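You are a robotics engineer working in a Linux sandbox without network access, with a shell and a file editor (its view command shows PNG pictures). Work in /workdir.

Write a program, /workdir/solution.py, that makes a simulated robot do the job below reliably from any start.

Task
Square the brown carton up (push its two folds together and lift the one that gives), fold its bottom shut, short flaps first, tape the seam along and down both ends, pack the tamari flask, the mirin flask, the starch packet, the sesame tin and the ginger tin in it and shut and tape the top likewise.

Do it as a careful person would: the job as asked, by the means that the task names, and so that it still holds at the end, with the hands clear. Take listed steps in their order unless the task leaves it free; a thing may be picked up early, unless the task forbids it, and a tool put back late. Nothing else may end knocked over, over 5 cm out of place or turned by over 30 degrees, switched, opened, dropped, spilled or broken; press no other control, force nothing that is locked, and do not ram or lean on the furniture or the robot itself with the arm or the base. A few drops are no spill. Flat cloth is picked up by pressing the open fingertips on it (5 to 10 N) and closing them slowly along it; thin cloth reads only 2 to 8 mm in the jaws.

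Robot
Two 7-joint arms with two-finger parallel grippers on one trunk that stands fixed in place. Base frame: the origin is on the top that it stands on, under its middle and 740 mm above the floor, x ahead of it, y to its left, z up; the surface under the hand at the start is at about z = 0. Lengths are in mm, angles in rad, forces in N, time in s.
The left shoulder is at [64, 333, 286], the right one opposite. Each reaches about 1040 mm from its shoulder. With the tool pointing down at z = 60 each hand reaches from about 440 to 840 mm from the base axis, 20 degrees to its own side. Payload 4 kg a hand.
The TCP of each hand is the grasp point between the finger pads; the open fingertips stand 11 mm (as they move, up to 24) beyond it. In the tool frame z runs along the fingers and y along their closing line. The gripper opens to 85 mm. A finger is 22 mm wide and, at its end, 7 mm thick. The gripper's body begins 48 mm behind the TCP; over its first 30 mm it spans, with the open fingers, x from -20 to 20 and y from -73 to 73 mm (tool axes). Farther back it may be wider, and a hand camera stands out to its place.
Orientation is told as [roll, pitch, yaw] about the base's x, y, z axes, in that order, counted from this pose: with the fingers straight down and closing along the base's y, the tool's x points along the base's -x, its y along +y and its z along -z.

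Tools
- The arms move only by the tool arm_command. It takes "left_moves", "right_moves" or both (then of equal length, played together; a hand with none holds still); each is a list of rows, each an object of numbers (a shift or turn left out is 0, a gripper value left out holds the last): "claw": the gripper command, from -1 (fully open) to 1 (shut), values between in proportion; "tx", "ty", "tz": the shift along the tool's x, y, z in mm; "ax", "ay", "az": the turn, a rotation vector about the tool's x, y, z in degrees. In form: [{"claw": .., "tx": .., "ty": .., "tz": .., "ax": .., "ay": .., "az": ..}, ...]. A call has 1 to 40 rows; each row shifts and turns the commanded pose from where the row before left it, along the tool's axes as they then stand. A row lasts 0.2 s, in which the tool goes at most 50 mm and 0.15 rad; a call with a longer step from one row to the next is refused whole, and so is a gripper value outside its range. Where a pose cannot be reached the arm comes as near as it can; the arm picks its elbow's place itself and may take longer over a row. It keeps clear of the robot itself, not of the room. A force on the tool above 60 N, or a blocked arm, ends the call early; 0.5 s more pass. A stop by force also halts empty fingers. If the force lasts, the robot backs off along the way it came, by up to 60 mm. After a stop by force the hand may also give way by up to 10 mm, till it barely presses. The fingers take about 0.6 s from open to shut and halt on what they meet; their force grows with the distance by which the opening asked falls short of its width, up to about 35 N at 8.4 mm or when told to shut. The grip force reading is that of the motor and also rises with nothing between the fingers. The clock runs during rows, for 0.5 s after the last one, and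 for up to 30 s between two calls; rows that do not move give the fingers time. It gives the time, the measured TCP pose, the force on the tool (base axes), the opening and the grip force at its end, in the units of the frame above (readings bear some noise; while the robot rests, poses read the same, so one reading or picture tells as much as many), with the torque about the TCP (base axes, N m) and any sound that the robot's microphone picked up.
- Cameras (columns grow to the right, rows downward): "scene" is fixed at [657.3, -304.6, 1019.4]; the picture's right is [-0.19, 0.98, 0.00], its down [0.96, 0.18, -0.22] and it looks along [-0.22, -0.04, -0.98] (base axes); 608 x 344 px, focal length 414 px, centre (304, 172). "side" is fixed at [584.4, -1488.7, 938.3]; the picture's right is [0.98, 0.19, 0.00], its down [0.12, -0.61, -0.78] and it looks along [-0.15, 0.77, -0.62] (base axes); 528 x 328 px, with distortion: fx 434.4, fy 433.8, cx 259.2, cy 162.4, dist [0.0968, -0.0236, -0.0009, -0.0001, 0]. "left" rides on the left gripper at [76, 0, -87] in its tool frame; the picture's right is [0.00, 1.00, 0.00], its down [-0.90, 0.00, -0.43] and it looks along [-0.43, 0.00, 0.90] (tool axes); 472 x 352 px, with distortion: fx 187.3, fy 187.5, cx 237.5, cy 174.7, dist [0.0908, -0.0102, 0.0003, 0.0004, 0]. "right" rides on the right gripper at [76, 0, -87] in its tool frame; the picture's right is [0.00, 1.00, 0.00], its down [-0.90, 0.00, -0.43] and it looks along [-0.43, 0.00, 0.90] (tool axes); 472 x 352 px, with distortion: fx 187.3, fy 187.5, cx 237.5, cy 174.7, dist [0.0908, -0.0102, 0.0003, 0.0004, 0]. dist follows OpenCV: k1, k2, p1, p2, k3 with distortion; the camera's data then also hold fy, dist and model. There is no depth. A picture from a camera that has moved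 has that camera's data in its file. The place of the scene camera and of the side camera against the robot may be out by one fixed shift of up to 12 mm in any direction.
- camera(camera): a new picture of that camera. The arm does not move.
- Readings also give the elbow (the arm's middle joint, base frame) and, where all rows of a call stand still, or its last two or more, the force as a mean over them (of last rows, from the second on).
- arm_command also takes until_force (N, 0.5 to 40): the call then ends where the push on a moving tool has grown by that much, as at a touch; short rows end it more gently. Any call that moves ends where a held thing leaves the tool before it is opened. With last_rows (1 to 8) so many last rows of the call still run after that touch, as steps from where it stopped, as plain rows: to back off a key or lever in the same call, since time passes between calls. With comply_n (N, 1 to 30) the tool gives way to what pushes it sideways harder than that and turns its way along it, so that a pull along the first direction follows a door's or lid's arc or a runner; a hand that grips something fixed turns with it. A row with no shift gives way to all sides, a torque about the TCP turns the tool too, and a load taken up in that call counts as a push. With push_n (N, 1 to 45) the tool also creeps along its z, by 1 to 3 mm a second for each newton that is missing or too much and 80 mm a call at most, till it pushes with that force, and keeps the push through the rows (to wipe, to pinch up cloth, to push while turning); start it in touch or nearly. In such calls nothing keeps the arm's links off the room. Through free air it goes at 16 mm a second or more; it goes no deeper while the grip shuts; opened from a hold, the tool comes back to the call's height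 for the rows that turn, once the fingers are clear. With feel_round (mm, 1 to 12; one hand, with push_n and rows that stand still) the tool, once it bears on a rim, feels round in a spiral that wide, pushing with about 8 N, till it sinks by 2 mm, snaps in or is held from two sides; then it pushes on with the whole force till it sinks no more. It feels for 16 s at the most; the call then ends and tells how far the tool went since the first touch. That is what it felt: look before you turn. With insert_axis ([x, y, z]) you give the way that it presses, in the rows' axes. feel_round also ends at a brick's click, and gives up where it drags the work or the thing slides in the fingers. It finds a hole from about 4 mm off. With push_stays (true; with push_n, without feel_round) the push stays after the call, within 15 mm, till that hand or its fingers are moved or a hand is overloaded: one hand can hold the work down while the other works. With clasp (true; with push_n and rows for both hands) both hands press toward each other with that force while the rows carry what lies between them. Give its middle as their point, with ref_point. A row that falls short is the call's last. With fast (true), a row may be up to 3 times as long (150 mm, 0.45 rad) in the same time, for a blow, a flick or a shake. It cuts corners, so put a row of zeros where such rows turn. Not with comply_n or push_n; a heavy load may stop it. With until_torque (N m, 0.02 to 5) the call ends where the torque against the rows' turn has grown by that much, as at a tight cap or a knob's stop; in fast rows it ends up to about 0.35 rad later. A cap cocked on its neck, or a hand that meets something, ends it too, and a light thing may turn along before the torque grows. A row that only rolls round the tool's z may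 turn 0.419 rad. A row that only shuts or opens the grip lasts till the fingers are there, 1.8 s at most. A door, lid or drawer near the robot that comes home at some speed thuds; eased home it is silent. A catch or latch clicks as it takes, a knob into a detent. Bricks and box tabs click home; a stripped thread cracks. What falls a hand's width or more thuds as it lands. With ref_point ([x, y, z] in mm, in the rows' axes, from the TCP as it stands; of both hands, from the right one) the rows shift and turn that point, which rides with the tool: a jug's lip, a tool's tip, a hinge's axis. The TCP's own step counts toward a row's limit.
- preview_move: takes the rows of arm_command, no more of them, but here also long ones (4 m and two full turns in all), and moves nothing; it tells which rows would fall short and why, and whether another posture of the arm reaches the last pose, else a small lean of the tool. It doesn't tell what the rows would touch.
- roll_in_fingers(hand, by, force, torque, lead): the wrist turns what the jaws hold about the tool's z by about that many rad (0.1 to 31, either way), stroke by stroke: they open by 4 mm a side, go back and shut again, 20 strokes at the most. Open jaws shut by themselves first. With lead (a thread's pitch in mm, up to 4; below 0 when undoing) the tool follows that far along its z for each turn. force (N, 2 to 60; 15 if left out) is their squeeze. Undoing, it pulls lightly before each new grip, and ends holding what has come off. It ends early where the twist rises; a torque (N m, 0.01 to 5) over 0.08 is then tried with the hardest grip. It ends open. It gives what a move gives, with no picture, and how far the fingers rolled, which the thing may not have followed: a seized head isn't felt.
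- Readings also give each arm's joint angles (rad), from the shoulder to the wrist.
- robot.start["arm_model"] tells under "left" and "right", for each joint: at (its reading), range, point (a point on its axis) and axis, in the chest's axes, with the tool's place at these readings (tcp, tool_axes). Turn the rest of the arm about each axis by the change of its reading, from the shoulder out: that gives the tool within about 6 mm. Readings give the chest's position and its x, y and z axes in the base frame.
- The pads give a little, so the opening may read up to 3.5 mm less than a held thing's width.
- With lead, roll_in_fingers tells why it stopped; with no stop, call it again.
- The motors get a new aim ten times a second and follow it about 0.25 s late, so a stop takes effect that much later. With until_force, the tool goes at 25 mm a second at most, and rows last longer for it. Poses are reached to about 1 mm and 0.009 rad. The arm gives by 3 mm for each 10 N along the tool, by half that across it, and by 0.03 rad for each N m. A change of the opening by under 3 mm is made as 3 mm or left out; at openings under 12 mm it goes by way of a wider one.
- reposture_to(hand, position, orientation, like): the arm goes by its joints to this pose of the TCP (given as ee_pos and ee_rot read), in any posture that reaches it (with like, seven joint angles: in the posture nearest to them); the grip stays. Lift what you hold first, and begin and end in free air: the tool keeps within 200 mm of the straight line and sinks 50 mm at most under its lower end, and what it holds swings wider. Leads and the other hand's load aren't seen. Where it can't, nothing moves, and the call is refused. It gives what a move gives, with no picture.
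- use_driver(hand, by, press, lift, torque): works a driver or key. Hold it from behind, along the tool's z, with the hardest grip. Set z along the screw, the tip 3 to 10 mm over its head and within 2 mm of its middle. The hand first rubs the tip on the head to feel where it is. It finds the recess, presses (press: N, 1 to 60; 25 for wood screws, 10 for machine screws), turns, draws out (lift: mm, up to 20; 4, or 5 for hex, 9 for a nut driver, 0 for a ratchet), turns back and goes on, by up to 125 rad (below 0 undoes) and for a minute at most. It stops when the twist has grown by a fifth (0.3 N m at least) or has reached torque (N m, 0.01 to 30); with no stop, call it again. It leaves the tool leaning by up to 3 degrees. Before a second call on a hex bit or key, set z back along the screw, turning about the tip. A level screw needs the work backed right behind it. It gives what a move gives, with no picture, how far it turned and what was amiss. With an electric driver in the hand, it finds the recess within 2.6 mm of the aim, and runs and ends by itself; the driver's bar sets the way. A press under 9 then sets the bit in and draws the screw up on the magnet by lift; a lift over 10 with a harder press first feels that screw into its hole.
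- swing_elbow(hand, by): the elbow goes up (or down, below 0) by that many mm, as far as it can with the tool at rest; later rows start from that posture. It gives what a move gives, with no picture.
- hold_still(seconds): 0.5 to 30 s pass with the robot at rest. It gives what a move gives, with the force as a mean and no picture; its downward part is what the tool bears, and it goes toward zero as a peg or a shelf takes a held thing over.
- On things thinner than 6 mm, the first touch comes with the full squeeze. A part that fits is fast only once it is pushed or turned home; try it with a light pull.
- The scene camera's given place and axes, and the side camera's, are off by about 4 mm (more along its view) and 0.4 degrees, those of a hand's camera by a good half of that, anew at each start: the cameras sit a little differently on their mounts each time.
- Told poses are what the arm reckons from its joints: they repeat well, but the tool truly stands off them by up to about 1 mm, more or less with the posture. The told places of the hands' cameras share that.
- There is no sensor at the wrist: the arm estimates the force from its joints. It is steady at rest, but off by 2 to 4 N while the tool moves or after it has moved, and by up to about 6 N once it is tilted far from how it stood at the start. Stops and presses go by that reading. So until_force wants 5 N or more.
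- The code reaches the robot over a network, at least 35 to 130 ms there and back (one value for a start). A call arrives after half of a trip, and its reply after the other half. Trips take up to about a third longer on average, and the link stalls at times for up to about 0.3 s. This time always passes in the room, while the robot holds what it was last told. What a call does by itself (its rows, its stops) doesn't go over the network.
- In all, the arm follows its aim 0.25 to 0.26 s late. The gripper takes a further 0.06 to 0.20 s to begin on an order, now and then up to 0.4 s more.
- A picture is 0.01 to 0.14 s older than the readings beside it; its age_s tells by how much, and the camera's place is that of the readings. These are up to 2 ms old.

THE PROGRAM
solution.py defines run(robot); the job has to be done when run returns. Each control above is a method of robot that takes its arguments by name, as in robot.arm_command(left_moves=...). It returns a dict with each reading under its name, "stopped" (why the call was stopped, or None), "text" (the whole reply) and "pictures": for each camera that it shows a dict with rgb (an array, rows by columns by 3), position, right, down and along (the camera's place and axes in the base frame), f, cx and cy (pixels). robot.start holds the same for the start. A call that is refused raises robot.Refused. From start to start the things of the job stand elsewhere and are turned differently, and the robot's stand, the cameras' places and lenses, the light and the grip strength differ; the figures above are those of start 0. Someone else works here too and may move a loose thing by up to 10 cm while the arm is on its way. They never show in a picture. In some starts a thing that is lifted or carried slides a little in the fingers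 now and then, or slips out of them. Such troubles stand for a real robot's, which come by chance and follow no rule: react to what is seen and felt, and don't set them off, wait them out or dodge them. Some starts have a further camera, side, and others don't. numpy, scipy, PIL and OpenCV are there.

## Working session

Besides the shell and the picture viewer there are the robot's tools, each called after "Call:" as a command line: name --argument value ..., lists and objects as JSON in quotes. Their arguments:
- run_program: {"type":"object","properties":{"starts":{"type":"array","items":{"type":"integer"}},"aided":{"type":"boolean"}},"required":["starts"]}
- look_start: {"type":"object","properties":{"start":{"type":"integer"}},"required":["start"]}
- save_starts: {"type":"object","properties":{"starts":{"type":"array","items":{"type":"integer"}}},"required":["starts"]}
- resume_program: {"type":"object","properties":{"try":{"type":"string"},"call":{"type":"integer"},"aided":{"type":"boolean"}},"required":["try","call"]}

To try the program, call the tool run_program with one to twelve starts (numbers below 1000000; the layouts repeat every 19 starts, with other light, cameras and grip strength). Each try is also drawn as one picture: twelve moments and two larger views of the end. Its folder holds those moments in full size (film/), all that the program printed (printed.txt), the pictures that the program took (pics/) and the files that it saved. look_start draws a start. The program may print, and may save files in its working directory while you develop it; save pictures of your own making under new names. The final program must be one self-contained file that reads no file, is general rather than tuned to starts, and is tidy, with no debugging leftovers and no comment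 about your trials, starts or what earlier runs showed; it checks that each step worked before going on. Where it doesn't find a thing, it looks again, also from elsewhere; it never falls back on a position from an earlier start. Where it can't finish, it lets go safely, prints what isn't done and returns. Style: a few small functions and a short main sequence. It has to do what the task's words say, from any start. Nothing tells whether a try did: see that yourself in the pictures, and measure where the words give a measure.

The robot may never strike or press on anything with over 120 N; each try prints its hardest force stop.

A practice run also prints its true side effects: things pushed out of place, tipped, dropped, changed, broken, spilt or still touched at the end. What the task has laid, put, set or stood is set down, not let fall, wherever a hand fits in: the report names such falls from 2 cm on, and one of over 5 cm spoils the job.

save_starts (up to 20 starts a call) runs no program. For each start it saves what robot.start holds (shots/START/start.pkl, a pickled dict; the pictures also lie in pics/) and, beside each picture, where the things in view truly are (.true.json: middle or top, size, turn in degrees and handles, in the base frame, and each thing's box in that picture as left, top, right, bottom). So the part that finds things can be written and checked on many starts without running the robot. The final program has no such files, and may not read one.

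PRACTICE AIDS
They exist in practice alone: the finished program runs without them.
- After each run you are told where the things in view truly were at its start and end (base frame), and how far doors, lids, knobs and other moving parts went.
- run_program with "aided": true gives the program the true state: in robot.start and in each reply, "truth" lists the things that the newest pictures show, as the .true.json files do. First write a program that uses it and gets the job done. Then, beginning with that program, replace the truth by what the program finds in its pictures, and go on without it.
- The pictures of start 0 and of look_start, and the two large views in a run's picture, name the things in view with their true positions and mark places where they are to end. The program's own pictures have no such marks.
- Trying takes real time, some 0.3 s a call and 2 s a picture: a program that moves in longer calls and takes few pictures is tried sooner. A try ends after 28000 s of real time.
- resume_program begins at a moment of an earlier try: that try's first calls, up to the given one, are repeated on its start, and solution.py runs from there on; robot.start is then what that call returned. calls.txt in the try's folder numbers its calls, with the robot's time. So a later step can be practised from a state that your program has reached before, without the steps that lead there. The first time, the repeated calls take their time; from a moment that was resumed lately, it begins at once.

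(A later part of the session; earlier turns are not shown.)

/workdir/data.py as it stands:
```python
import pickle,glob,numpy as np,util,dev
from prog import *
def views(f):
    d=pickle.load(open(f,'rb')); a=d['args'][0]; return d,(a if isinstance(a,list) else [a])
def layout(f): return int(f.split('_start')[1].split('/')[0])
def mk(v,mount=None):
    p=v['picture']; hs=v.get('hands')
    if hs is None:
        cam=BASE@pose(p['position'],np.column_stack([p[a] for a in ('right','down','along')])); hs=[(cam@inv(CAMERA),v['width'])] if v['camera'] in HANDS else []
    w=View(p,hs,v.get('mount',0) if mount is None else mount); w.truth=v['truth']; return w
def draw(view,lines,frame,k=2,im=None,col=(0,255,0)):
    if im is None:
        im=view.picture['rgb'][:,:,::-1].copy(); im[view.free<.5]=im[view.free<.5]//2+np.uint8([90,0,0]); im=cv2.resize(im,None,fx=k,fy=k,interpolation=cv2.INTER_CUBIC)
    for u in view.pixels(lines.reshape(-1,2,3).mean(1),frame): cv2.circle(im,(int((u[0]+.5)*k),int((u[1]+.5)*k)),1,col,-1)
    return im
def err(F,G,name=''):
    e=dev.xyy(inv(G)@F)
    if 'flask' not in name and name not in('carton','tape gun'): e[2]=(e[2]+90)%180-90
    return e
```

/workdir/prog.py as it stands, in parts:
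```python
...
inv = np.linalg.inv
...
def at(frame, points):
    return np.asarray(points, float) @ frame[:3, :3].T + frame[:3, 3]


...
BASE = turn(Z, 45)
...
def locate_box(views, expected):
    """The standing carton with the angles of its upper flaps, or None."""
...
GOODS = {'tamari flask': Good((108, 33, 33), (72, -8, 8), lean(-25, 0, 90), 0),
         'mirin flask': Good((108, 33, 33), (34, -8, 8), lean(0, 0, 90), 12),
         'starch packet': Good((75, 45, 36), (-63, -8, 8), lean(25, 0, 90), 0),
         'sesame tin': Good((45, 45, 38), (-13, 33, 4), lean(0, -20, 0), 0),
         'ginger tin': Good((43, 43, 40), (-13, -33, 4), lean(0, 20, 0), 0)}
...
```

```bash
cd /workdir; sed -n 330,640p src/c_steps.py; cat dev.py; cat /tmp/head.py; cat ed.py build.sh
```

```text
        attitude = slant(-90, np.clip((frame[0, 3] - 930) / 5, 15, 52))
        return touch(frame, attitude, [38, -12, 54 + z], width=70)

    def hover(frame):
        return toward_shoulder(on_roll(frame, 130))

    bot.grip(R, 85)
    gun = close_in(bot, 'tape gun', hover)
    bot.homes.setdefault('tape gun', gun)
    if near(gun, goal, 15, 10):
        return
    bot.go(R, on_roll(gun, 15), 70)
    bot.go(R, on_roll(gun, -10), step=6, wait=2)
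    bot.go(R, [on_roll(blend(gun, goal, share), -10) for share in np.linspace(0, 1, 16)], step=15, wait=2)
    bot.go(R, hover(goal), 85)
    bot.places['tape gun'] = goal
    check(near(close_in(bot, 'tape gun', hover), goal, 20, 15), 'the tape gun did not slide into place')


def fetch_gun(bot):
    """Take the gun by its handle, after sliding it nearer if it lies too far out for that."""
    def hover(frame):
        return toward_shoulder(raised(backed(frame @ GUN_GRASP, 60), 70))

    if 'tape gun' not in bot.places:
        survey(bot, 'tape gun')
    if not at_hand(bot.places['tape gun']):
        slide_gun(bot, GUN_AT_HAND)
    bot.grip(R, 85)
    gun = close_in(bot, 'tape gun', hover)
    check(at_hand(gun), 'the tape gun lies out of reach')
    bot.go(R, backed(gun @ GUN_GRASP, 60), 55)
    bot.feel(R, gun @ GUN_GRASP)
    bot.grip(R, 0)
    check(18 < bot.width(R) < 27, 'the handle of the tape gun is not between the fingers')
    bot.carrying = 'tape gun'
    bot.homes.setdefault('tape gun', bot.places.pop('tape gun'))
    bot.go(R, raised(bot.goal[R], 20), step=10)
    bot.go(R, GUN_AIRBORNE)
    gun_grasp(bot)


def gun_grasp(bot, last=None):
    """The tool's pose in the frame of the gun that it holds; the last one if the gun is not made out."""
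    gun = locate_held_gun(bot.look(R), bot.tool(R) @ inv(GUN_GRASP))
    grasp = last if gun is None else inv(gun) @ bot.tool(R)
    check(grasp is not None and bot.width(R) > 18, 'the tape gun slipped in the fingers')
    return grasp


def stow_gun(bot):
    """Lay the gun down where it came from, or as near to that as the hand reaches."""
    place = bot.homes['tape gun'] if at_hand(bot.homes['tape gun']) else GUN_AT_HAND
    bot.goal[R] = bot.tool(R)
    if bot.goal[R][0, 3] < 520:
        bot.go(R, pose([520, 40, 300], blend(bot.goal[R], GUN_AIRBORNE, .4)[:3, :3]))
    bot.go(R, GUN_AIRBORNE)
    grasp = place @ gun_grasp(bot, GUN_GRASP)
    bot.go(R, raised(grasp, 25))
    bot.feel(R, raised(grasp, -3), step=3)
    bot.carrying, bot.places['tape gun'] = None, place
    bot.grip(R, 55)
    bot.go(R, [backed(grasp, 60), toward_shoulder(raised(backed(grasp, 60), 120))])


def run_tape(bot):
    """Roll the tape up the far end, along the seam and down the near end, and cut it off."""
    def gun(x, z, slope):
        """The gun with its roller at x and z from the middle of the top, its handle raised by slope."""
        return box.frame @ shift(x, 0, box.top + z) @ turn(Y, slope) @ aim(0, -Y, x=X) @ shift(-ROLLER)

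    def roll(*stations, step=5, **options):
        path = []
        for a, b in zip(stations, stations[1:]):
            count = int(max(np.hypot(b[0] - a[0], b[1] - a[1]) / step, abs(b[2] - a[2]) / 2)) + 1
            path += [gun(*station) @ grasp for station in np.linspace(a, b, count + 1)[1:]]
        bot.go(R, path, **options)

    box, hold = bot.box, partial(on_seam, bot.box)
    ready = gun(125, 60, 80) @ GUN_GRASP
    bot.go(R, [pose([420, 120, 380], blend(bot.goal[R], ready, .7)[:3, :3]), ready])
    grasp = gun_grasp(bot)
    roll((125, 60, 80), (127, 30, 82), (127, -TAIL, 82), step=20)
    roll((127, -TAIL, 82), (102, -TAIL, 82), step=3, wait=2)
    roll((102, -TAIL, 82), (102, -6, 82), (101, 4, 82), (97, 10, 82), (86, 10, 82), (80, 5, 82), (60, 4, 80))
    bot.go(L, [hold(-55, 0, 30), hold(40, 105, 70)], 85)
    grasp = gun_grasp(bot, grasp)
    roll((60, 4, 80), (-15, -1, 55))
    grasp = gun_grasp(bot, grasp)
    roll((-15, -1, 55), (-90, -4, 30.5))
    bot.go(L, [hold(45, 0, 30), hold(45, 0, -7)], step=15)
    roll((-90, -4, 30.5), (-132, -3, 30), (-132, -14, 30), (-122, -14, 30), step=4)
    press = dict(push_n=7, insert_axis=(box.frame[:3, 0] @ bot.goal[R][:3, :3]).tolist())
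    bot.go(R, bot.goal[R], wait=7, **press)
    bot.go(R, raised(bot.goal[R], 14 - TAIL), step=4, **press)
    x, _, z = at(inv(box.frame) @ bot.goal[R] @ inv(grasp), ROLLER) - box.top * Z
    roll((x, z, 30), (x, z, 54))
    roll((x, z, 54), (x - 40, z, 54), (-170, 60, 50), step=20)
    bot.go(L, hold(45, 40, 150), 85)


def seal(bot):
    """Fold the upper flaps, short ones first, and tape the seam."""
    if max(bot.box.flaps) < 15:
        shove(bot, WORK)
    if min(bot.box.flaps[:2]) < 45:
        fold_short_flaps(bot)
    (fold_long_flaps if min(bot.box.flaps[2:]) < 45 else press_long_flaps)(bot)
    check(min(find_box(bot, [R], flaps=(90,) * 4).flaps[2:]) > 75, 'a long flap is not shut')
    retry(fetch_gun, bot, hands=[R])
    run_tape(bot)
    stow_gun(bot)
    box = find_box(bot, bare=48)
    bot.travel(R, box.frame @ watch([-205, -80, box.top + 130], [-100, 0, box.top - 30], -Z, 15))
    check(min(box.flaps[2:]) > 80 and is_taped([bot.look(hand) for hand in HANDS], box),
          'the tape does not hold the seam')


def return_gun(bot):
    retry(slide_gun, bot, bot.homes['tape gun'], hands=[R])


# ---------------------------------------------------------------- turning over and packing

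Good = namedtuple('Good', 'size slot attitude sidestep')
GOODS = {'tamari flask': Good((108, 33, 33), (72, -8, 8), lean(-25, 0, 90), 0),
         'mirin flask': Good((108, 33, 33), (34, -8, 8), lean(0, 0, 90), 12),
         'starch packet': Good((75, 45, 36), (-63, -8, 8), lean(25, 0, 90), 0),
         'sesame tin': Good((45, 45, 38), (-13, 33, 4), lean(0, -20, 0), 0),
         'ginger tin': Good((43, 43, 40), (-13, -33, 4), lean(0, 20, 0), 0)}
BACK_OF_TABLE = shift(800, 190, 0) @ turn(X, -27) @ shift(0, 50, 0), (720, 100, 300)


def turn_over(bot):
    """Clasp the carton between the left fingertips and the open right hand, and roll it over them."""
    def hands(middle, left_lean, right_lean, roll, off):
        edge = np.sign(90 - right_lean) * 10 * (1 - sin(right_lean))
        return (touch(middle, lean(-20, left_lean, 90), [0, 74 + off, -10 * sin(left_lean)], Y),
                touch(middle @ turn(Y, roll), lean(0, -right_lean, 90), [0, -74 - off, edge], -Y, 60))

    def follow(*stations, off=-4, **options):
        path = [stations[0]]
        for a, b in zip(stations, stations[1:]):
            change = np.subtract(b[1:], a[1:])
            count = int(max(gap(a[0], b[0])[0] / 25, *np.abs(change) / 5)) + 1
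            path += [(blend(a[0], b[0], share), *a[1:] + share * change)
                     for share in np.linspace(0, 1, count + 1)[1:]]
        bot.move(*zip(*[hands(*station, off) for station in path]), **options)

    start, aloft, end = raised(bot.box.frame, 89), spot(295, 110, 68, 205), raised(LANDING, 80)
    bot.grip_both(0, 60)
    for hand, tool, height in zip(HANDS, hands(start, 20, 17, 0, 15), (110, 150)):
        bot.travel(hand, raised(tool, height))
    follow((start, 20, 17, 0), off=15)
    follow((start, 20, 17, 0), step=4, wait=2)
    follow((start, 20, 17, 0), (raised(start, 60), 20, 17, 0),
           (blend(raised(start, 110), aloft, .7), 22, 30, 0), (aloft, 34, 65, 25))
    follow((aloft, 34, 65, 25), (aloft, 34, 90, 90), (aloft, 34, 115, 155))
    follow((aloft, 34, 115, 155), (blend(aloft, end, .3), 26, 140, 180), (raised(end, 15), 20, 155, 180))
    follow((end, 20, 155, 180), step=4, wait=1)
    follow((end, 20, 155, 180), off=20, step=10)
    follow((raised(end, 130), 20, 155, 180), off=20)
    bot.box = Box(LANDING, UPRIGHT, (0, 0, 0, 0))
    find_box(bot)


def bend_long_flaps(bot, path, outcome):
    """Lead the fingertips along mirrored paths of points and normals, to leave the flaps at an angle."""
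    def stroke(side):
        attitude, mirror = lean(-12 * (side > 0), 11 * side, 90 + 90 * side), np.array([1, side, 1])
        return [touch(bot.box.frame, attitude, point * mirror, normal * mirror) for point, normal in path]

    left, right = stroke(1), stroke(-1)
    bot.grip_both(0, 0)
    bot.travel(R, right[0])
    bot.travel(L, left[0])
    bot.move(left[1:-2], right[1:-2], step=12, wait=5)
    bot.move(left[-2:], right[-2:], step=20)
    box = find_box(bot, flaps=(*bot.box.flaps[:2], outcome, outcome))
    check(max(abs(flap - outcome) for flap in box.flaps[2:]) < 18, 'a long flap did not bend')


def splay(bot):
    """Bend the long flaps outward, out of the packing hand's way."""
    def inside(angle, radius=52, off=2):
        normal = np.array([0, -cos(angle), sin(angle)])
        return [0, 72 + radius * sin(angle), 98 + radius * cos(angle)] + off * normal, normal

    sweep = map(inside, [*range(0, 106, 7), 105, 105, 105, *range(91, 34, -14)])
    bend_long_flaps(bot, [inside(0, 110, 8), inside(0, 52, 8), *sweep, inside(35, 130)], -52)


def unsplay(bot):
    """Stand the long flaps up again."""
    def outside(angle, off=0, up=0):
        return np.array([0, 74 + 72 * sin(angle) + off, 80 + 72 * cos(angle) + up]), Y

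    sweep = map(outside, np.linspace(62, 0, 10))
    path = [outside(62, 14, 90), outside(62, 14), *sweep, outside(0, 15), outside(0, 15, 60)]
    bend_long_flaps(bot, path, -16)


def choose_grasp(name, frame, blocks):
    """The most upright grasp across a good that the arm reaches and that keeps clear of the blocks."""
    def drawback(choice):
        pitch, tool = choice
        room = clearance(R, tool, width + 20, blocks)
        return abs(pitch) / 8 + max(0, 10 - room) / 3 + abs(posture(R, tool)[6]) / 10

    length, width, height = GOODS[name].size
    choices = [(pitch, backed(frame @ spot(0, 0, yaw, height - 18) @ turn(Y, pitch) @ DOWN, tip(width)))
               for yaw in range(0, 360, 180 if length > width else 30) for pitch in range(-32, 33, 8)]
    choices = [(pitch, tool) for pitch, tool in choices
               if reaches(R, tool, backed(tool, 50), raised(tool, 110))]
    check(choices, f'the {name} lies out of reach')
    return min(choices, key=drawback)[1]


def pick(bot, name):
    blocks = [(bot.places[other], GOODS[other].size) for other in GOODS
              if other != name and other in bot.places]
    blocks += [(bot.box.frame, (218, 282, 150)), BACK_OF_TABLE]
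    width = GOODS[name].size[1]
    bot.grip(R, 85)
    frame = close_in(bot, name, lambda frame: raised(choose_grasp(name, frame, blocks), 110))
    grasp = choose_grasp(name, frame, blocks)
    bot.go(R, backed(grasp, 50), width + 20)
    bot.feel(R, grasp)
    check(near(bot.goal[R], grasp, 6, 5), f'the fingers met something on the way to the {name}')
    bot.grip(R, 0)
    check(abs(bot.width(R) - width) < 6, f'the {name} is not between the fingers')
    bot.carrying = name
    del bot.places[name]
    bot.go(R, raised(grasp, 210))


def put(bot, name):
    """Lower the good onto its slot, the hand leaning away from the nearest wall."""
    def tool(aside=0):
        slope = gap(pose(0), aim(0, -attitude[:3, 2], x=X))[1]
        middle = np.add(slot, [-aside, 0, height / 2 * cos(slope) + width / 2 * sin(slope)])
        return backed(bot.box.frame @ shift(middle) @ attitude, height / 2 - 18 + tip(width))

    (_, width, height), slot, attitude, sidestep = GOODS[name]
    bot.travel(R, backed(tool(sidestep), 215))
    seen = locate_box([bot.look(hand) for hand in HANDS], bot.box)
    bot.box = bot.box._replace(frame=(seen or bot.box).frame)
    bot.go(R, [backed(tool(sidestep), 200), backed(tool(sidestep), 50)], step=25)
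    if sidestep:
        bot.feel(R, backed(tool(sidestep), 4))
    bot.feel(R, tool(), step=4)
    check(bot.width(R) > width - 6, f'the {name} slipped out of the fingers')
    bot.carrying = None
    bot.grip(R, width + 7)
    bot.go(R, backed(bot.goal[R], 30), step=8)
    bot.go(R, backed(bot.goal[R], 170))
    check(locate([bot.look(R)], name, bot.box.frame @ shift(slot), 30) is not None,
          f'the {name} is not in the carton')


def pack_good(bot, name):
    bot.travel(L, REST)
    pick(bot, name)
    put(bot, name)


def pack(bot):
    survey(bot, *GOODS)
    nearest = min(bot.places[name][0, 3] for name in GOODS)
    retry(shove, bot, spot(np.clip(nearest - 210, 185, 265), 175, 85))
    retry(splay, bot)
    for name in GOODS:
        retry(pack_good, bot, name)
    find_box(bot)
    retry(unsplay, bot)


# ---------------------------------------------------------------- the job

STAGES = (('squaring the carton up', square_up),
          ('shutting and taping its bottom', partial(retry, seal)),
          ('turning it over', turn_over),
          ('packing it', pack),
          ('shutting and taping its top', partial(retry, seal)),
          ('putting the tape gun back', return_gun))


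def run(robot):
    bot = Bot(robot)
    for index, (_, stage) in enumerate(STAGES):
        try:
            stage(bot)
        except Trouble as trouble:
            print(f'Stopped: {trouble}. Not done:', ', '.join(name for name, _ in STAGES[index:]) + '.')
            with suppress(Trouble):
                back_off(bot)
            return
    print('The carton is packed and taped shut.')
"""logging, and the true state in place of chosen seeing functions"""
import sys, pickle, os, numpy as np, cv2, traceback
import prog as P
from prog import *
import util
np.set_printoptions(precision=1,suppress=True,linewidth=250)
WATCH={}; RUN=[]; N=[0]; LOG=[None]; BOT=[None]
def log(*a):
    print(*a,file=LOG[0],flush=True)
def where():
    f=[l for l in traceback.extract_stack() if l.filename.endswith('prog.py') and l.name not in ('call','move','go','grip','grip_both','travel','look','run','<listcomp>','feel','close_on_flap','roll','follow','reposture')]
    return f'{f[-1].name}:{f[-1].lineno}' if f else ''
def xyy(F): return None if F is None else np.array([F[0,3],F[1,3],np.degrees(np.arctan2(F[1,0],F[0,0]))])
def tframe(t,name):
    if name=='carton':
        c=t.get('brown carton inside')
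        return c and BASE@spot(*c['top'][:2],c['yaw'])@shift(70,42,0)
    c=t.get('red tape gun' if name=='tape gun' else name)
    return c and BASE@spot(*c['centre'][:2],c['yaw'])
def merged(views):
    t={}
    for v in views: t.update(v.truth)
    return t
def tbox(t,box):
    expected,top,flaps=box[:3]
    c=t.get('brown carton inside')
    if not c: return None
    y0=xyy(expected)[2]; F=spot(*at(BASE,c['top'])[:2],y0+(c['yaw']+45-y0+90)%180-90); a=list(flaps); known=[0]*4
    for n,v in t.items():
        if n.endswith('flap'):
            p=at(inv(F)@BASE,v['pivot'])
            if p[2]>top-20: i=(0 if p[0]>0 else 1) if abs(p[0])>80 else (2 if p[1]>0 else 3); a[i]=v['now']; known[i]=1
    b=box._replace(frame=F,flaps=tuple(a)); tbox.known=known; return b
def rough_gun(p):
    im=util.rect(p,inv(BASE),850,1300,-250,250,res=2,z=54).astype(float); b,g,r=im.transpose(2,0,1)
    m=((r>1.45*g)&(abs(g-b)<.22*r)&(r>90)).astype(np.uint8); d=cv2.distanceTransform(m,cv2.DIST_L2,3); i,j=np.unravel_index(d.argmax(),d.shape)
    return spot(850+2*j+10,250-2*i-38,90)
def t_search_table(views,names):
    t=merged(views); o={n:tframe(t,n) for n in names}
    if 'tape gun' in names and o['tape gun'] is None: o['tape gun']=rough_gun(views[0].picture)
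    return {n:f for n,f in o.items() if f is not None}
def t_locate(views,name,frame,reach,swing=0): return tframe(merged(views),name)
def t_locate_held_gun(view,expected):
    t=view.truth.get('red tape gun')
    if not t: return None
    tool=expected@GUN_GRASP; return tool@inv(t_gun_grasp(view,tool))
def t_locate_box(views,expected): return tbox(merged(views),expected)
def gun_hand(x,z,a): return shift(x,-17,z)@turn(Y,-a)@DOWN
def t_gun_grasp(view,tool):
    t=view.truth.get('red tape gun')
    if not t: return GUN_GRASP
    c,k=at(inv(tool)@BASE,[t['centre'],t['handles'][0]]); d=c-k; a=np.degrees(np.arctan2(d[2],d[0])); e=-at(gun_hand(0,0,a),c); return gun_hand(e[0],e[2]+29,a)
def t_is_taped(*a): return True
def t_is_inside(*a): return True
def brief(r):
    if isinstance(r,dict): return {k:brief(v) for k,v in r.items()}
    if isinstance(r,Box): return f'{xyy(r.frame)} {np.round(r.flaps)}'
    if isinstance(r,np.ndarray) and r.shape==(4,4): return f'{xyy(r)}' if abs(r[2,2]-1)<1e-6 else f'{r[:3,3]} a{np.degrees(np.arctan2(r[0,2],-r[2,2])):.1f}'
    return r
def carton(t):
    c=t.get('brown carton')
    return '' if not c else f"[{at(BASE,c['centre'])} yaw {c['yaw']+45} tilt {c['tilt']} "+' '.join(''.join(w[0] for w in n.split()[2:])+'=%.0f'%v['now'] for n,v in sorted(t.items()) if 'now' in v and 'carton' in n)+']'
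SEE=('locate','locate_box','locate_held_gun','is_taped')
def plain(a):
    if isinstance(a,P.View): return dict(picture=a.picture,truth=a.truth,camera=a.name,hands=a.hands,mount=a.mount)
    if isinstance(a,Box): return dict(box=tuple(a))
    return [plain(x) for x in a] if isinstance(a,list) else a
def install(truthful=SEE):
    if hasattr(P,'_orig'): return
    P._orig=1; LOG[0]=open('log.txt','w'); os.makedirs('see',exist_ok=True)
    call=Bot.call
    def logged(s,control,**k):
        BOT[0]=s; w=where()
        try: r=call(s,control,**k)
        except Trouble as e: log(w,'TROUBLE',e); raise
        hs=[h for h in HANDS if h+'_moves' in k or k.get('hand')==h]; st=s.state; N[0]+=1
        log(f"#{N[0]} {st['t']:.0f}s {w}",*[f"{h[0].upper()}{s.tool(h)[:3,3].round()} e{gap(s.tool(h),s.goal[h])[0]:.0f} F{s.force(h)} w{s.width(h):.1f}" for h in hs],*[l for l in st['text'].split('\n') if l.startswith('heard')],r or '')
        if r: print(f"#{N[0]}",w,r)
        if w.split(':')[0] in WATCH and control=='arm_command':
            v=s.look(WATCH[w.split(':')[0]]); cv2.imwrite(f'w{N[0]-1:03d}.png',v.picture['rgb'][:,:,::-1]); log('        ',carton(v.truth))
        pickle.dump({k:v for k,v in st.items() if k!='pictures'},open('end.state','wb'))
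        return r
    Bot.call=logged
    def look(s,camera):
        r=s.robot.camera(camera=camera); N[0]+=1; hs=[(s.tool(h),s.width(h)) for h in HANDS]; v=P.View(r['pictures'][camera],hs,s.mounts.get(camera,0)); v.hands=hs; v.mount=s.mounts.get(camera,0)
        v.picture=r['pictures'][camera]; v.truth={t['name']:t for t in r.get('truth',[])}; v.name=camera; v.jaws=s.width(camera) if camera in HANDS else None; return v
    Bot.look=look
    init=Bot.__init__
    def init2(s,robot):
        if RUN:
            real=P.mount_error,P.View; P.mount_error=P.View=lambda *a:0; robot.start['pictures']={L:0,R:0,**robot.start.get('pictures',{})}
            init(s,robot); P.mount_error,P.View=real; s.mounts=pickle.load(open(f'/workdir/runs/{RUN[0]}/mounts.pkl','rb'))
        else: init(s,robot); log('   mounts',*s.mounts.values(),np.round(P.NOTE[-2:],2)*100)
        pickle.dump(s.mounts,open('mounts.pkl','wb'))
    Bot.__init__=init2
    def wrap(name):
        own=getattr(P,name,None); true=globals()['t_'+name]
        def f(*a):
            w=where(); views=a[0] if isinstance(a[0],list) else [a[0]]; t=merged(views)
            r=(true if name in truthful else own)(*a)
            pickle.dump(dict(fn=name,where=w,args=[plain(x) for x in a],result=plain(r)),open(f'see/{N[0]:03d}_{name}.pkl','wb'))
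            T=true(*a) if t else None; note='q%.2f'%P.NOTE[-1] if name not in truthful and hasattr(P,'NOTE') else ''
            if name=='locate_held_gun': tool=a[1]@GUN_GRASP; o=[g is not None and brief(inv(g)@tool) for g in (r,T)]
            elif name=='locate_box': o=[brief(r),T and r and f'err {xyy(inv(T.frame)@r.frame)} {np.round(np.subtract(r.flaps,T.flaps)*tbox.known)}',carton(t)]
            elif name=='locate': o=[a[1],brief(r),T is not None and r is not None and f'err {xyy(inv(T)@r)}',carton(t) if a[1]=='carton' else '']
            else: o=[np.round(np.multiply(P.NOTE[-9:],100)),r,carton(t)]
            log(f'   #{N[0]} {w} {name}',note,*o)
            if w.startswith('put') and name=='locate': F=BOT[0].box.frame; log('      ',[(n[:3],at(inv(F)@BASE,t[n]['centre']).round().tolist(),t[n].get('tilt')) for n in GOODS if n in t and np.abs(at(inv(F)@BASE,t[n]['centre'])).max()<110])
            return r
        setattr(P,name,f)
    for n in SEE: wrap(n)
    def chk(good,complaint):
        if not good: log('TROUBLE',where(),complaint); raise Trouble(complaint)
    P.check=chk
def go(robot,main=None,truthful=()):
    install(truthful)
    try: (main or P.run)(robot); print('done')
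    except Trouble as e: w=[f'{l.name}:{l.lineno}' for l in traceback.extract_tb(e.__traceback__) if l.filename.endswith('prog.py')]; print('TROUBLE',e,w); log('TROUBLE',e,w)
import sys; sys.path.insert(0,'/workdir')
import dev, prog as P, numpy as np, cv2
from prog import *
def state(bot,tag,cam='right',save=False):
    v=bot.look(cam); t=v.truth; T=dev.tbox(t,bot.box); B=bot.box.frame
    g=t.get('red tape gun'); s=''
    if g and T:
        c,k=at(inv(T.frame)@BASE,[g['centre'],g['handles'][0]]); d=c-k; a=np.degrees(np.arctan2(-d[2],d[0]))+9.8
        r=c-bot.box.top*Z+142*np.array([cos(a),0,-sin(a)])-50.5*np.array([sin(a),0,cos(a)]); s=f'r{r.round()} a{a:.0f}'
    print(tag,'box',T and dev.xyy(inv(B)@T.frame)[:2].round(),s,'FR',(bot.force(R)@B[:3,:3]+3*Z)[::2].round(),'FL',(bot.force(L)@B[:3,:3])[::2].round(),f'w{bot.width(R):.0f}',*[l[7:] for l in bot.state['text'].split('\n') if l.startswith('heard')])
    if save: cv2.imwrite(f'x_{tag}.png',v.picture['rgb'][:,:,::-1])
"""ed.sub(file, old, new): exact single replacement"""
def sub(f,*pairs):
    p=f'/workdir/src/{f}.py'; s=open(p).read()
    for old,new in zip(pairs[::2],pairs[1::2]):
        assert s.count(old)==1,(s.count(old),old); s=s.replace(old,new)
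    open(p,'w').write(s)
    open('/workdir/prog.py','w').write(''.join(open(f'/workdir/src/{n}.py').read() for n in ('a_base','b_vision','c_steps')))
cd /workdir; cat src/a_base.py src/b_vision.py src/c_steps.py > prog.py
```

```bash
cd /workdir; ls runs | tail -14; grep -n "put:\|pick:\|TROUBLE\|back_off\|^       \[" runs/078_start217/log.txt | cut -c1-260 | head -70
```

```text
076_start195
077_start195
078_start209
078_start210
078_start212
078_start213
078_start217
078_start219
078_start220
078_start221
078_start223
078_start224
078_start226
078_start227
175:#180 504s pick:1139 R[342. 101. 369.] e1 F[-3.3 -0.2  1. ] w85.2 
178:#183 511s pick:1142 R[ 612. -212.   87.] e0 F[-3.  -1.8  0.9] w53.3 
179:#184 514s pick:1143 R[ 612. -212.   38.] e0 F[-1.3 -0.6 -0.1] w53.3 
180:#185 516s pick:1145 R[ 612. -212.   38.] e0 F[-1.3 -0.6 -0.1] w32.9 
181:#186 517s pick:1149 R[ 612. -212.  195.] e0 F[-2.5  0.7  1.4] w0.0 stopped in row 4 (right hand): the held thing left the tool; the commanded pose is now the measured one
182:TROUBLE pick:1149 stopped in row 4 (right hand): the held thing left the tool; the commanded pose is now the measured one
183:#187 518s back_off:666 R[ 612. -212.  195.] e0 F[-2.5  0.5  1.3] w12.0 
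184:#188 520s back_off:670 R[ 565. -209.  362.] e0 F[-2.3  1.5  0. ] w12.0 
191:#196 534s pick:1139 R[341. 101. 368.] e0 F[-1.6  1.1  1.4] w85.2 
198:#204 555s pick:1142 R[ 630. -215.   88.] e0 F[-2.7 -0.8  0.7] w53.3 
199:#205 558s pick:1143 R[ 630. -215.   38.] e0 F[-2.   1.3  0.3] w53.3 
200:#206 560s pick:1145 R[ 630. -215.   38.] e0 F[-2.1  1.3  0.2] w33.6 
201:#207 561s pick:1149 R[ 630. -215.  248.] e1 F[-2.1  0.5  1.5] w33.6 
202:#208 567s put:1160 R[256. 149. 244.] e522 F[-2.7  1.4 -1.1] w33.6 
203:   #210 put:1161 locate_box q0.48 [250.6 178.2  85. ] [  0  -2 -54 -54] err [ 3.  -1.4  1. ] [ 0. -2. -1. -4.] [[178.2 182.4  50. ] yaw 84.0 tilt 90 bbf=90 btf=-50 bw=91 ftf=-53 lbf=90 ltf=-0 lw=89 rtf=-0 rw=89]
204:#211 569s put:1163 R[262. 219.  95.] e1 F[-2.3  1.1  4.8] w33.1 
205:#212 573s put:1166 R[264. 240.  50.] e1 F[-3.9 -0.9  0.3] w33.1 
206:#213 574s put:1169 R[265. 240.  50.] e1 F[-3.5 -0.9  3.2] w40.8 
207:#214 575s put:1170 R[263. 227.  77.] e0 F[-2.   0.1  0. ] w40.3 
208:#215 577s put:1171 R[257. 156. 232.] e1 F[-3.2  1.3  0. ] w40.3 
209:   #216 put:1172 locate q-0.12 tamari flask None False 
210:       [('tam', [65.0, 49.0, 24.0], 0)]
211:TROUBLE put:1172 the tamari flask is not in the carton
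212:#217 578s back_off:666 R[256. 156. 231.] e1 F[-3.   1.5  0. ] w52.3 
213:#218 580s back_off:670 R[258.  97. 394.] e1 F[-2.2  0.8  2.3] w52.3 
220:#226 596s pick:1139 R[341. 100. 368.] e1 F[-3.1  2.   0.9] w85.2 
237:#247 648s pick:1139 R[341. 101. 369.] e0 F[-3.7  0.7  0.3] w85.2 
```

```bash
cd /workdir; sed -n 160,215p runs/078_start217/log.txt | cut -c1-250; ls runs/078_start217/ runs/078_start217/see | tr '\n' ' '
```

```text
#163 448s find_box:648 R[342. 101. 368.] e170 F[-2.2  1.5 -0.9] w85.2 
#164 449s find_box:647 L[273. 277. 224.] e1 F[-0.8 -1.1 -0.6] w85.2 
#165 455s find_box:648 L[177. 254. 369.] e175 F[-0.1 -1.6  0.5] w85.2 
   #167 find_box:649 locate_box q0.65 [264.9 175.7  84.4] [0 2 0 2] err [ 2.5 -0.9  0.4] [ 0.  2. -0.  1.] [[192.3 181.   50. ] yaw 84.0 tilt 90 btf=1 bw=91 ftf=0 lbf=90 ltf=-0 lw=89 rbf=90 rtf=-0 rw=89]
#168 458s bend_long_flaps:1089 L[177. 254. 369.] e0 F[ 0.4 -0.1  0.9] w0.0 R[342. 101. 368.] e1 F[-2.2  1.1 -0.9] w0.0 
#169 464s bend_long_flaps:1090 R[328. 169. 231.] e154 F[-4.1  1.   2.6] w0.0 
#170 473s bend_long_flaps:1091 L[202. 177. 231.] e160 F[ 0.4  0.1 -1.7] w0.0 
#171 481s bend_long_flaps:1092 L[154. 181. 161.] e0 F[ 0.  -1.7 -1.4] w0.0 R[376. 165. 161.] e0 F[-1.7  1.4 -0.8] w0.0 
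#172 483s bend_long_flaps:1093 L[121. 184. 233.] e1 F[-0.8 -2.2 -0.8] w0.0 R[409. 161. 232.] e0 F[-2.5  0.9 -1.2] w0.0 
#173 484s find_box:647 R[409. 162. 232.] e0 F[-2.4  1.  -1.1] w85.2 
#174 491s find_box:648 R[342. 101. 369.] e164 F[-3.3 -0.1  1.1] w85.2 
#175 492s find_box:647 L[121. 184. 232.] e0 F[-1.3 -1.6 -1. ] w85.2 
#176 501s find_box:648 L[177. 254. 369.] e163 F[-0.8 -1.3 -1.3] w85.2 
   #178 find_box:649 locate_box q0.59 [250.3 177.1  84.9] [  0   0 -52 -48] err [ 1.9 -1.2  0.9] [0. 0. 1. 2.] [[178.2 182.4  50. ] yaw 84.0 tilt 90 btf=-50 bw=91 fbf=90 ftf=-53 ltf=-0 lw=89 rbf=90 rtf=-0 rw=89]
#179 504s pack_good:1177 L[-31. 270. 400.] e211 F[-0.1 -0.7 -0.2] w85.2 
#180 504s pick:1139 R[342. 101. 369.] e1 F[-3.3 -0.2  1. ] w85.2 
#181 510s close_in:632 R[ 613. -212.  148.] e469 F[-1.5  0.2 -0.2] w85.2 
   #182 close_in:633 locate q0.66 tamari flask [ 612.2 -212.2    7.3] err [-0.9 -0.6  0.3] 
#183 511s pick:1142 R[ 612. -212.   87.] e0 F[-3.  -1.8  0.9] w53.3 
#184 514s pick:1143 R[ 612. -212.   38.] e0 F[-1.3 -0.6 -0.1] w53.3 
#185 516s pick:1145 R[ 612. -212.   38.] e0 F[-1.3 -0.6 -0.1] w32.9 
#186 517s pick:1149 R[ 612. -212.  195.] e0 F[-2.5  0.7  1.4] w0.0 stopped in row 4 (right hand): the held thing left the tool; the commanded pose is now the measured one
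TROUBLE pick:1149 stopped in row 4 (right hand): the held thing left the tool; the commanded pose is now the measured one
#187 518s back_off:666 R[ 612. -212.  195.] e0 F[-2.5  0.5  1.3] w12.0 
#188 520s back_off:670 R[ 565. -209.  362.] e0 F[-2.3  1.5  0. ] w12.0 
#189 522s find_box:647 R[ 565. -209.  362.] e1 F[-2.5  1.3  0.3] w85.2 
#190 528s find_box:648 R[341. 101. 368.] e383 F[-1.7  1.3  1.3] w85.2 
#191 528s find_box:647 L[-30. 270. 400.] e0 F[-0.1 -0.5 -0.3] w85.2 
#192 530s find_box:648 L[178. 254. 368.] e211 F[-0.8 -1.1  0.2] w85.2 
   #194 find_box:649 locate_box q0.59 [250.5 177.1  84.9] [  0   0 -52 -48] err [ 1.9 -1.5  0.9] [0. 0. 1. 2.] [[178.2 182.4  50. ] yaw 84.0 tilt 90 btf=-50 bw=91 fbf=90 ftf=-53 ltf=-0 lw=89 rbf=90 rtf=-0 rw=89]
#195 533s pack_good:1177 L[-31. 271. 399.] e211 F[-0.4 -1.8 -0.3] w85.2 
#196 534s pick:1139 R[341. 101. 368.] e0 F[-1.6  1.1  1.4] w85.2 
#197 534s survey:609 R[341. 101. 368.] e0 F[-1.6  1.1  1.4] w85.2 
#198 545s survey:614 R[ 463. -142.  364.] e272 F[-0.4  1.6 -0.5] w85.2 
#200 548s survey:614 R[605. -62. 367.] e163 F[-3.5  0.6 -0.7] w85.2 
   #201 survey:617 locate q0.37 tamari flask [ 631.1 -214.3   11.7] err [0.5 0.6 1.7] 
#202 554s close_in:632 R[ 631. -214.  147.] e268 F[-1.3 -0.4  1. ] w85.2 
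   #203 close_in:633 locate q0.67 tamari flask [ 630.3 -214.9    9.9] err [-0.4  0.2 -0.1] 
#204 555s pick:1142 R[ 630. -215.   88.] e0 F[-2.7 -0.8  0.7] w53.3 
#205 558s pick:1143 R[ 630. -215.   38.] e0 F[-2.   1.3  0.3] w53.3 
#206 560s pick:1145 R[ 630. -215.   38.] e0 F[-2.1  1.3  0.2] w33.6 
#207 561s pick:1149 R[ 630. -215.  248.] e1 F[-2.1  0.5  1.5] w33.6 
#208 567s put:1160 R[256. 149. 244.] e522 F[-2.7  1.4 -1.1] w33.6 
   #210 put:1161 locate_box q0.48 [250.6 178.2  85. ] [  0  -2 -54 -54] err [ 3.  -1.4  1. ] [ 0. -2. -1. -4.] [[178.2 182.4  50. ] yaw 84.0 tilt 90 bbf=90 btf=-50 bw=91 ftf=-53 lbf=90 ltf=-0 lw=89 rtf=-0 rw=89]
#211 569s put:1163 R[262. 219.  95.] e1 F[-2.3  1.1  4.8] w33.1 
#212 573s put:1166 R[264. 240.  50.] e1 F[-3.9 -0.9  0.3] w33.1 
#213 574s put:1169 R[265. 240.  50.] e1 F[-3.5 -0.9  3.2] w40.8 
#214 575s put:1170 R[263. 227.  77.] e0 F[-2.   0.1  0. ] w40.3 
#215 577s put:1171 R[257. 156. 232.] e1 F[-3.2  1.3  0. ] w40.3 
   #216 put:1172 locate q-0.12 tamari flask None False 
       [('tam', [65.0, 49.0, 24.0], 0)]
TROUBLE put:1172 the tamari flask is not in the carton
#217 578s back_off:666 R[256. 156. 231.] e1 F[-3.   1.5  0. ] w52.3 
#218 580s back_off:670 R[258.  97. 394.] e1 F[-2.2  0.8  2.3] w52.3 
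#219 581s find_box:647 R[259.  97. 393.] e2 F[-3.1  1.1  2.8] w85.2 
#220 590s find_box:648 R[342. 101. 368.] e87 F[-3.2  2.1  0.9] w85.2 
runs/078_start217/: calls.txt end.state film film.png log.txt mounts.pkl pics printed.txt see solution.py  runs/078_start217/see: 008_locate.pkl 010_locate.pkl 020_locate.pkl 049_locate_box.pkl 061_locate_box.pkl 076_locate_box.pkl 081_locate.pkl 084_locate.pkl 089_locate.pkl 092_locate.pkl 098_locate_held_gun.pkl 100_locate_held_gun.pkl 105_locate_held_gun.pkl 107_locate_held_gun.pkl 118_locate_held_gun.pkl 128_locate_box.pkl 131_is_taped.pkl 148_locate_box.pkl 153_locate.pkl 167_locate_box.pkl 178_locate_box.pkl 182_locate.pkl 194_locate_box.pkl 201_locate.pkl 203_locate.pkl 210_locate_box.pkl 216_locate.pkl 224_locate_box.pkl 231_locate.pkl 235_locate.pkl 239_locate.pkl 245_locate_box.pkl 252_locate.pkl 256_locate.pkl 260_locate.pkl 
```

```bash
cd /workdir; sed -n 216,222p runs/078_start217/log.txt | cut -c1-250; cat /tmp/t7.py; python /tmp/t7.py runs/078_start217/see/210_locate_box.pkl runs/078_start217/see/216_locate.pkl runs/078_start217/see/203_locate.pkl
```

```text
#221 591s find_box:647 L[-30. 270. 400.] e0 F[-0.6 -1.6 -0.3] w85.2 
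#222 593s find_box:648 L[178. 255. 369.] e211 F[-0.9 -1.6  0.8] w85.2 
   #224 find_box:649 locate_box q0.55 [226.8 181.2  94. ] [  0   0 -52 -48] err [ 1.6 -0.6  1. ] [0. 0. 1. 2.] [[154.9 174.7  50. ] yaw 93.0 tilt 90 btf=-50 bw=91 fbf=90 ftf=-53 ltf=-0 lw=89 rbf=90 rtf=-0 rw=89]
#225 595s pack_good:1177 L[-30. 270. 400.] e211 F[ 0.3  0.7 -0.5] w85.2 
#226 596s pick:1139 R[341. 100. 368.] e1 F[-3.1  2.   0.9] w85.2 
#227 597s survey:609 R[341. 100. 368.] e1 F[-3.   1.9  0.7] w85.2 
#228 608s survey:614 R[ 462. -142.  363.] e272 F[-2.8  1.8  0.8] w85.2 
import sys; sys.path.insert(0,'/workdir')
from data import *
rows_=[]
for f in sys.argv[1:]:
    d,vs=views(f); rows_+= [v['picture']['rgb'][:,:,::-1] for v in vs]
n=3
while len(rows_)%n: rows_.append(rows_[0]*0)
cv2.imwrite('v/a.png',np.vstack([np.hstack(rows_[i:i+n]) for i in range(0,len(rows_),n)]))
```

View /workdir/v/a.png

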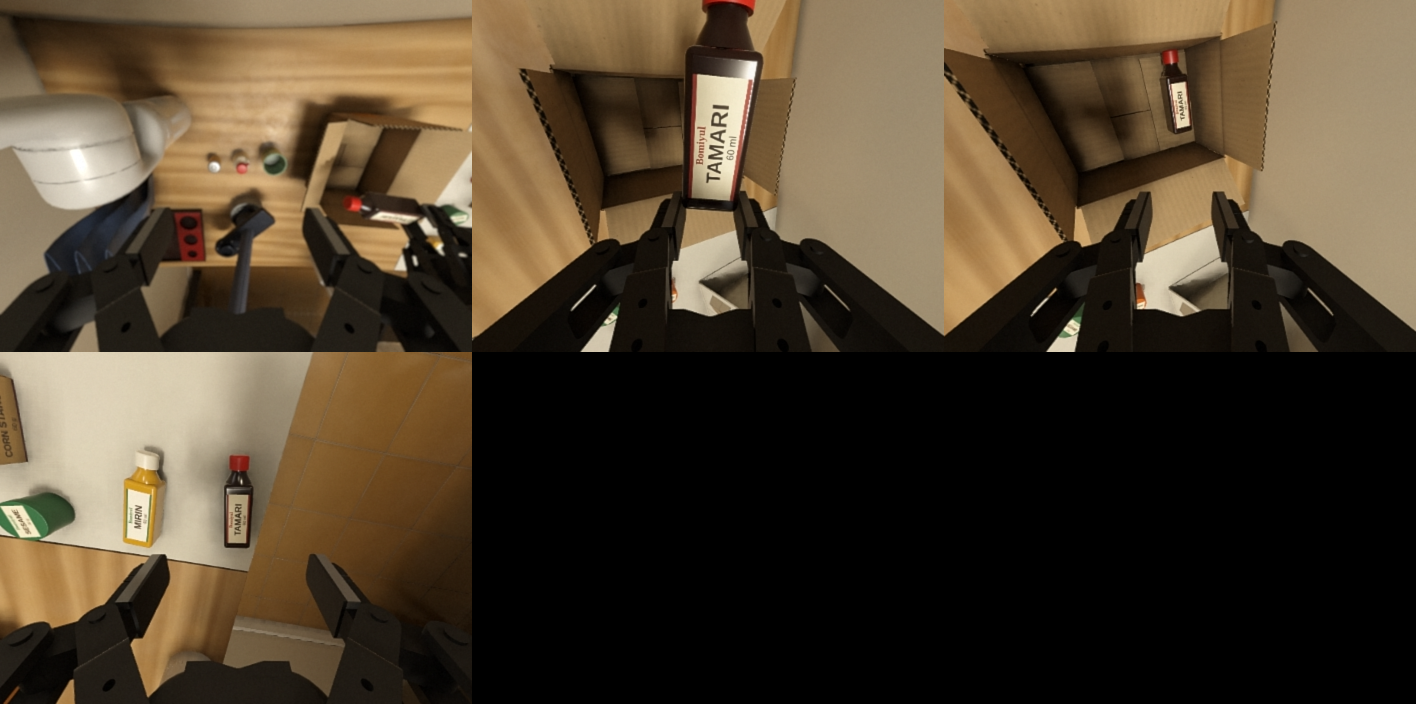

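```bash
cd /workdir; cat data.py; cat > /tmp/h1.py <<'E'
import sys,glob; sys.path.insert(0,'/workdir')
from data import *
from prog import *
np.set_printoptions(precision=1,suppress=True,linewidth=200)
for run in sorted(glob.glob('runs/07[0-9]_*')):
    out=[]
    for f in sorted(glob.glob(run+'/see/*locate_box.pkl')):
        d,vs=views(f)
        if not d['where'].startswith('put'): continue
        v=vs[1]; tool,w=v['hands'][1]
        for n in GOODS:
            t=v['truth'].get(n)
            if t:
                c=at(inv(tool)@BASE,t['centre'])
                if np.linalg.norm(c)<90: out.append(f"{f.split('/')[-1][:3]}{n[:2]}{c.round().astype(int)}t{t.get('tilt')}".replace('  ',' '))
    if out: print(run[5:],*out)
E
python /tmp/h1.py
```

```text
import pickle,glob,numpy as np,util,dev
from prog import *
def views(f):
    d=pickle.load(open(f,'rb')); a=d['args'][0]; return d,(a if isinstance(a,list) else [a])
def layout(f): return int(f.split('_start')[1].split('/')[0])
def mk(v,mount=None):
    p=v['picture']; hs=v.get('hands')
    if hs is None:
        cam=BASE@pose(p['position'],np.column_stack([p[a] for a in ('right','down','along')])); hs=[(cam@inv(CAMERA),v['width'])] if v['camera'] in HANDS else []
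    w=View(p,hs,v.get('mount',0) if mount is None else mount); w.truth=v['truth']; return w
def draw(view,lines,frame,k=2,im=None,col=(0,255,0)):
    if im is None:
        im=view.picture['rgb'][:,:,::-1].copy(); im[view.free<.5]=im[view.free<.5]//2+np.uint8([90,0,0]); im=cv2.resize(im,None,fx=k,fy=k,interpolation=cv2.INTER_CUBIC)
    for u in view.pixels(lines.reshape(-1,2,3).mean(1),frame): cv2.circle(im,(int((u[0]+.5)*k),int((u[1]+.5)*k)),1,col,-1)
    return im
def err(F,G,name=''):
    e=dev.xyy(inv(G)@F)
    if 'flask' not in name and name not in('carton','tape gun'): e[2]=(e[2]+90)%180-90
    return e
075_start192 255ta[ 0 0 24]t25 272mi[ 1 0 21]t0 289st[-2 0 21]t25 305se[-3 0 22]t20 321gi[-2 0 23]t20
075_start196 365ta[ 0 0 22]t25 381mi[ 1 0 22]t0 398st[-1 0 22]t25 414se[-1 1 23]t22 430gi[ 0 0 23]t20
075_start203 244ta[ 2 1 20]t26 260mi[ 0 0 22]t8 277st[-1 0 22]t26 293se[-1 0 22]t20 309gi[ 1 0 23]t20
078_start209 181ta[-2 0 21]t25 197mi[ 0 0 22]t16 231st[ 0 1 23]t25 248se[ 0 1 22]t20 265gi[ 0 0 25]t20
078_start210 189ta[-1 0 21]t26 206mi[ 0 0 22]t0 223st[-1 0 21]t25 239se[-2 0 23]t20 255gi[-2 0 24]t20
078_start212 181ta[ 0 0 22]t29 198mi[ 1 0 20]t8 215st[ 0 1 21]t25 231se[ 1 0 22]t20 247gi[-1 -1 23]t20
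078_start213 206ta[-1 0 21]t25 243mi[ 1 0 21]t0 260st[-1 0 26]t25 276se[ 1 1 28]t18 293gi[ 0 1 24]t20
078_start217 210ta[58 4 21]t25
078_start219 189ta[ 2 0 21]t25 205mi[ 1 0 22]t0 222st[-1 0 21]t25 238se[ 0 0 22]t20 254gi[ 1 1 24]t19
078_start220 244ta[ 1 0 22]t26 260mi[ 2 0 21]t0 277st[ 0 0 20]t25 315se[ 0 0 22]t20 331gi[ 1 0 24]t20
078_start221 189ta[ 1 0 21]t25 205mi[-1 0 22]t0 222st[-2 0 22]t30 239se[ 0 0 22]t22 255gi[-2 0 23]t20
078_start223 175ta[ 1 -1 24]t25 191mi[ 0 -1 22]t8 208st[ 0 -1 22]t25 224se[ 1 0 22]t20 241gi[-1 1 24]t21
078_start224 190ta[ 0 0 21]t25 206mi[-1 -1 22]t0 223st[-3 0 21]t25 239se[-1 0 22]t20 255gi[-1 0 23]t20
078_start226 176ta[ 0 -1 21]t24 192mi[-1 0 20]t0 209st[-1 0 21]t25 225se[-1 0 23]t20 241gi[ 0 0 23]t20
078_start227 189ta[ 1 0 21]t30 206mi[-1 1 21]t0 223st[-1 0 21]t25 239se[ 0 1 22]t20 255gi[-1 0 24]t20
```

```bash
cd /workdir; for r in runs/078_*; do echo $r; grep -B0 "locate_box" $r/log.txt | awk '{print}' | python -c "
import sys,re
L=[l for l in sys.stdin]
for i,l in enumerate(L):
    if i and re.search(r'\] \[ ?\d+ +\d+ +\d+ +\d+\] err',l) and re.search(r'q[\d.]+ \[[^\]]*\] \[ ?(8|9)\d +(8|9)\d +(7|8|9)\d +(7|8|9)\d\]',l) and not re.search(r'\] \[ ?\d+ +\d+ +(7|8|9)\d +(7|8|9)\d\] err',L[i-1]):
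        for m in (L[i-1],l): print('  ',re.sub(r'\s+',' ',m.split('locate_box')[1].split('tilt')[0]))
"; done
```

```text
runs/078_start209
runs/078_start210
runs/078_start212
runs/078_start213
runs/078_start217
runs/078_start219
runs/078_start220
runs/078_start221
runs/078_start223
runs/078_start224
runs/078_start226
runs/078_start227Traceback (most recent call last):
  File "<string>", line 6, in <module>
    for m in (L[i-1],l): print('  ',re.sub(r'\s+',' ',m.split('locate_box')[1].split('tilt')[0]))
                                                      ~~~~~~~~~~~~~~~~~~~~~^^^
IndexError: list index out of range
Traceback (most recent call last):
  File "<string>", line 6, in <module>
    for m in (L[i-1],l): print('  ',re.sub(r'\s+',' ',m.split('locate_box')[1].split('tilt')[0]))
                                                      ~~~~~~~~~~~~~~~~~~~~~^^^
IndexError: list index out of range
Traceback (most recent call last):
  File "<string>", line 6, in <module>
    for m in (L[i-1],l): print('  ',re.sub(r'\s+',' ',m.split('locate_box')[1].split('tilt')[0]))
                                                      ~~~~~~~~~~~~~~~~~~~~~^^^
IndexError: list index out of range
Traceback (most recent call last):
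  File "<string>", line 6, in <module>
    for m in (L[i-1],l): print('  ',re.sub(r'\s+',' ',m.split('locate_box')[1].split('tilt')[0]))
                                                      ~~~~~~~~~~~~~~~~~~~~~^^^
IndexError: list index out of range
Traceback (most recent call last):
  File "<string>", line 6, in <module>
    for m in (L[i-1],l): print('  ',re.sub(r'\s+',' ',m.split('locate_box')[1].split('tilt')[0]))
                                                      ~~~~~~~~~~~~~~~~~~~~~^^^
IndexError: list index out of range
Traceback (most recent call last):
  File "<string>", line 6, in <module>
    for m in (L[i-1],l): print('  ',re.sub(r'\s+',' ',m.split('locate_box')[1].split('tilt')[0]))
                                                      ~~~~~~~~~~~~~~~~~~~~~^^^
IndexError: list index out of range
Traceback (most recent call last):
  File "<string>", line 6, in <module>
    for m in (L[i-1],l): print('  ',re.sub(r'\s+',' ',m.split('locate_box')[1].split('tilt')[0]))
                                                      ~~~~~~~~~~~~~~~~~~~~~^^^
IndexError: list index out of range
Traceback (most recent call last):
  File "<string>", line 6, in <module>
    for m in (L[i-1],l): print('  ',re.sub(r'\s+',' ',m.split('locate_box')[1].split('tilt')[0]))
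                                                      ~~~~~~~~~~~~~~~~~~~~~^^^
IndexError: list index out of range
Traceback (most recent call last):
  File "<string>", line 6, in <module>
    for m in (L[i-1],l): print('  ',re.sub(r'\s+',' ',m.split('locate_box')[1].split('tilt')[0]))
                                                      ~~~~~~~~~~~~~~~~~~~~~^^^
IndexError: list index out of range
Traceback (most recent call last):
  File "<string>", line 6, in <module>
    for m in (L[i-1],l): print('  ',re.sub(r'\s+',' ',m.split('locate_box')[1].split('tilt')[0]))
                                                      ~~~~~~~~~~~~~~~~~~~~~^^^
IndexError: list index out of range
Traceback (most recent call last):
  File "<string>", line 6, in <module>
    for m in (L[i-1],l): print('  ',re.sub(r'\s+',' ',m.split('locate_box')[1].split('tilt')[0]))
                                                      ~~~~~~~~~~~~~~~~~~~~~^^^
IndexError: list index out of range
Traceback (most recent call last):
  File "<string>", line 6, in <module>
    for m in (L[i-1],l): print('  ',re.sub(r'\s+',' ',m.split('locate_box')[1].split('tilt')[0]))
                                                      ~~~~~~~~~~~~~~~~~~~~~^^^
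IndexError: list index out of range
```

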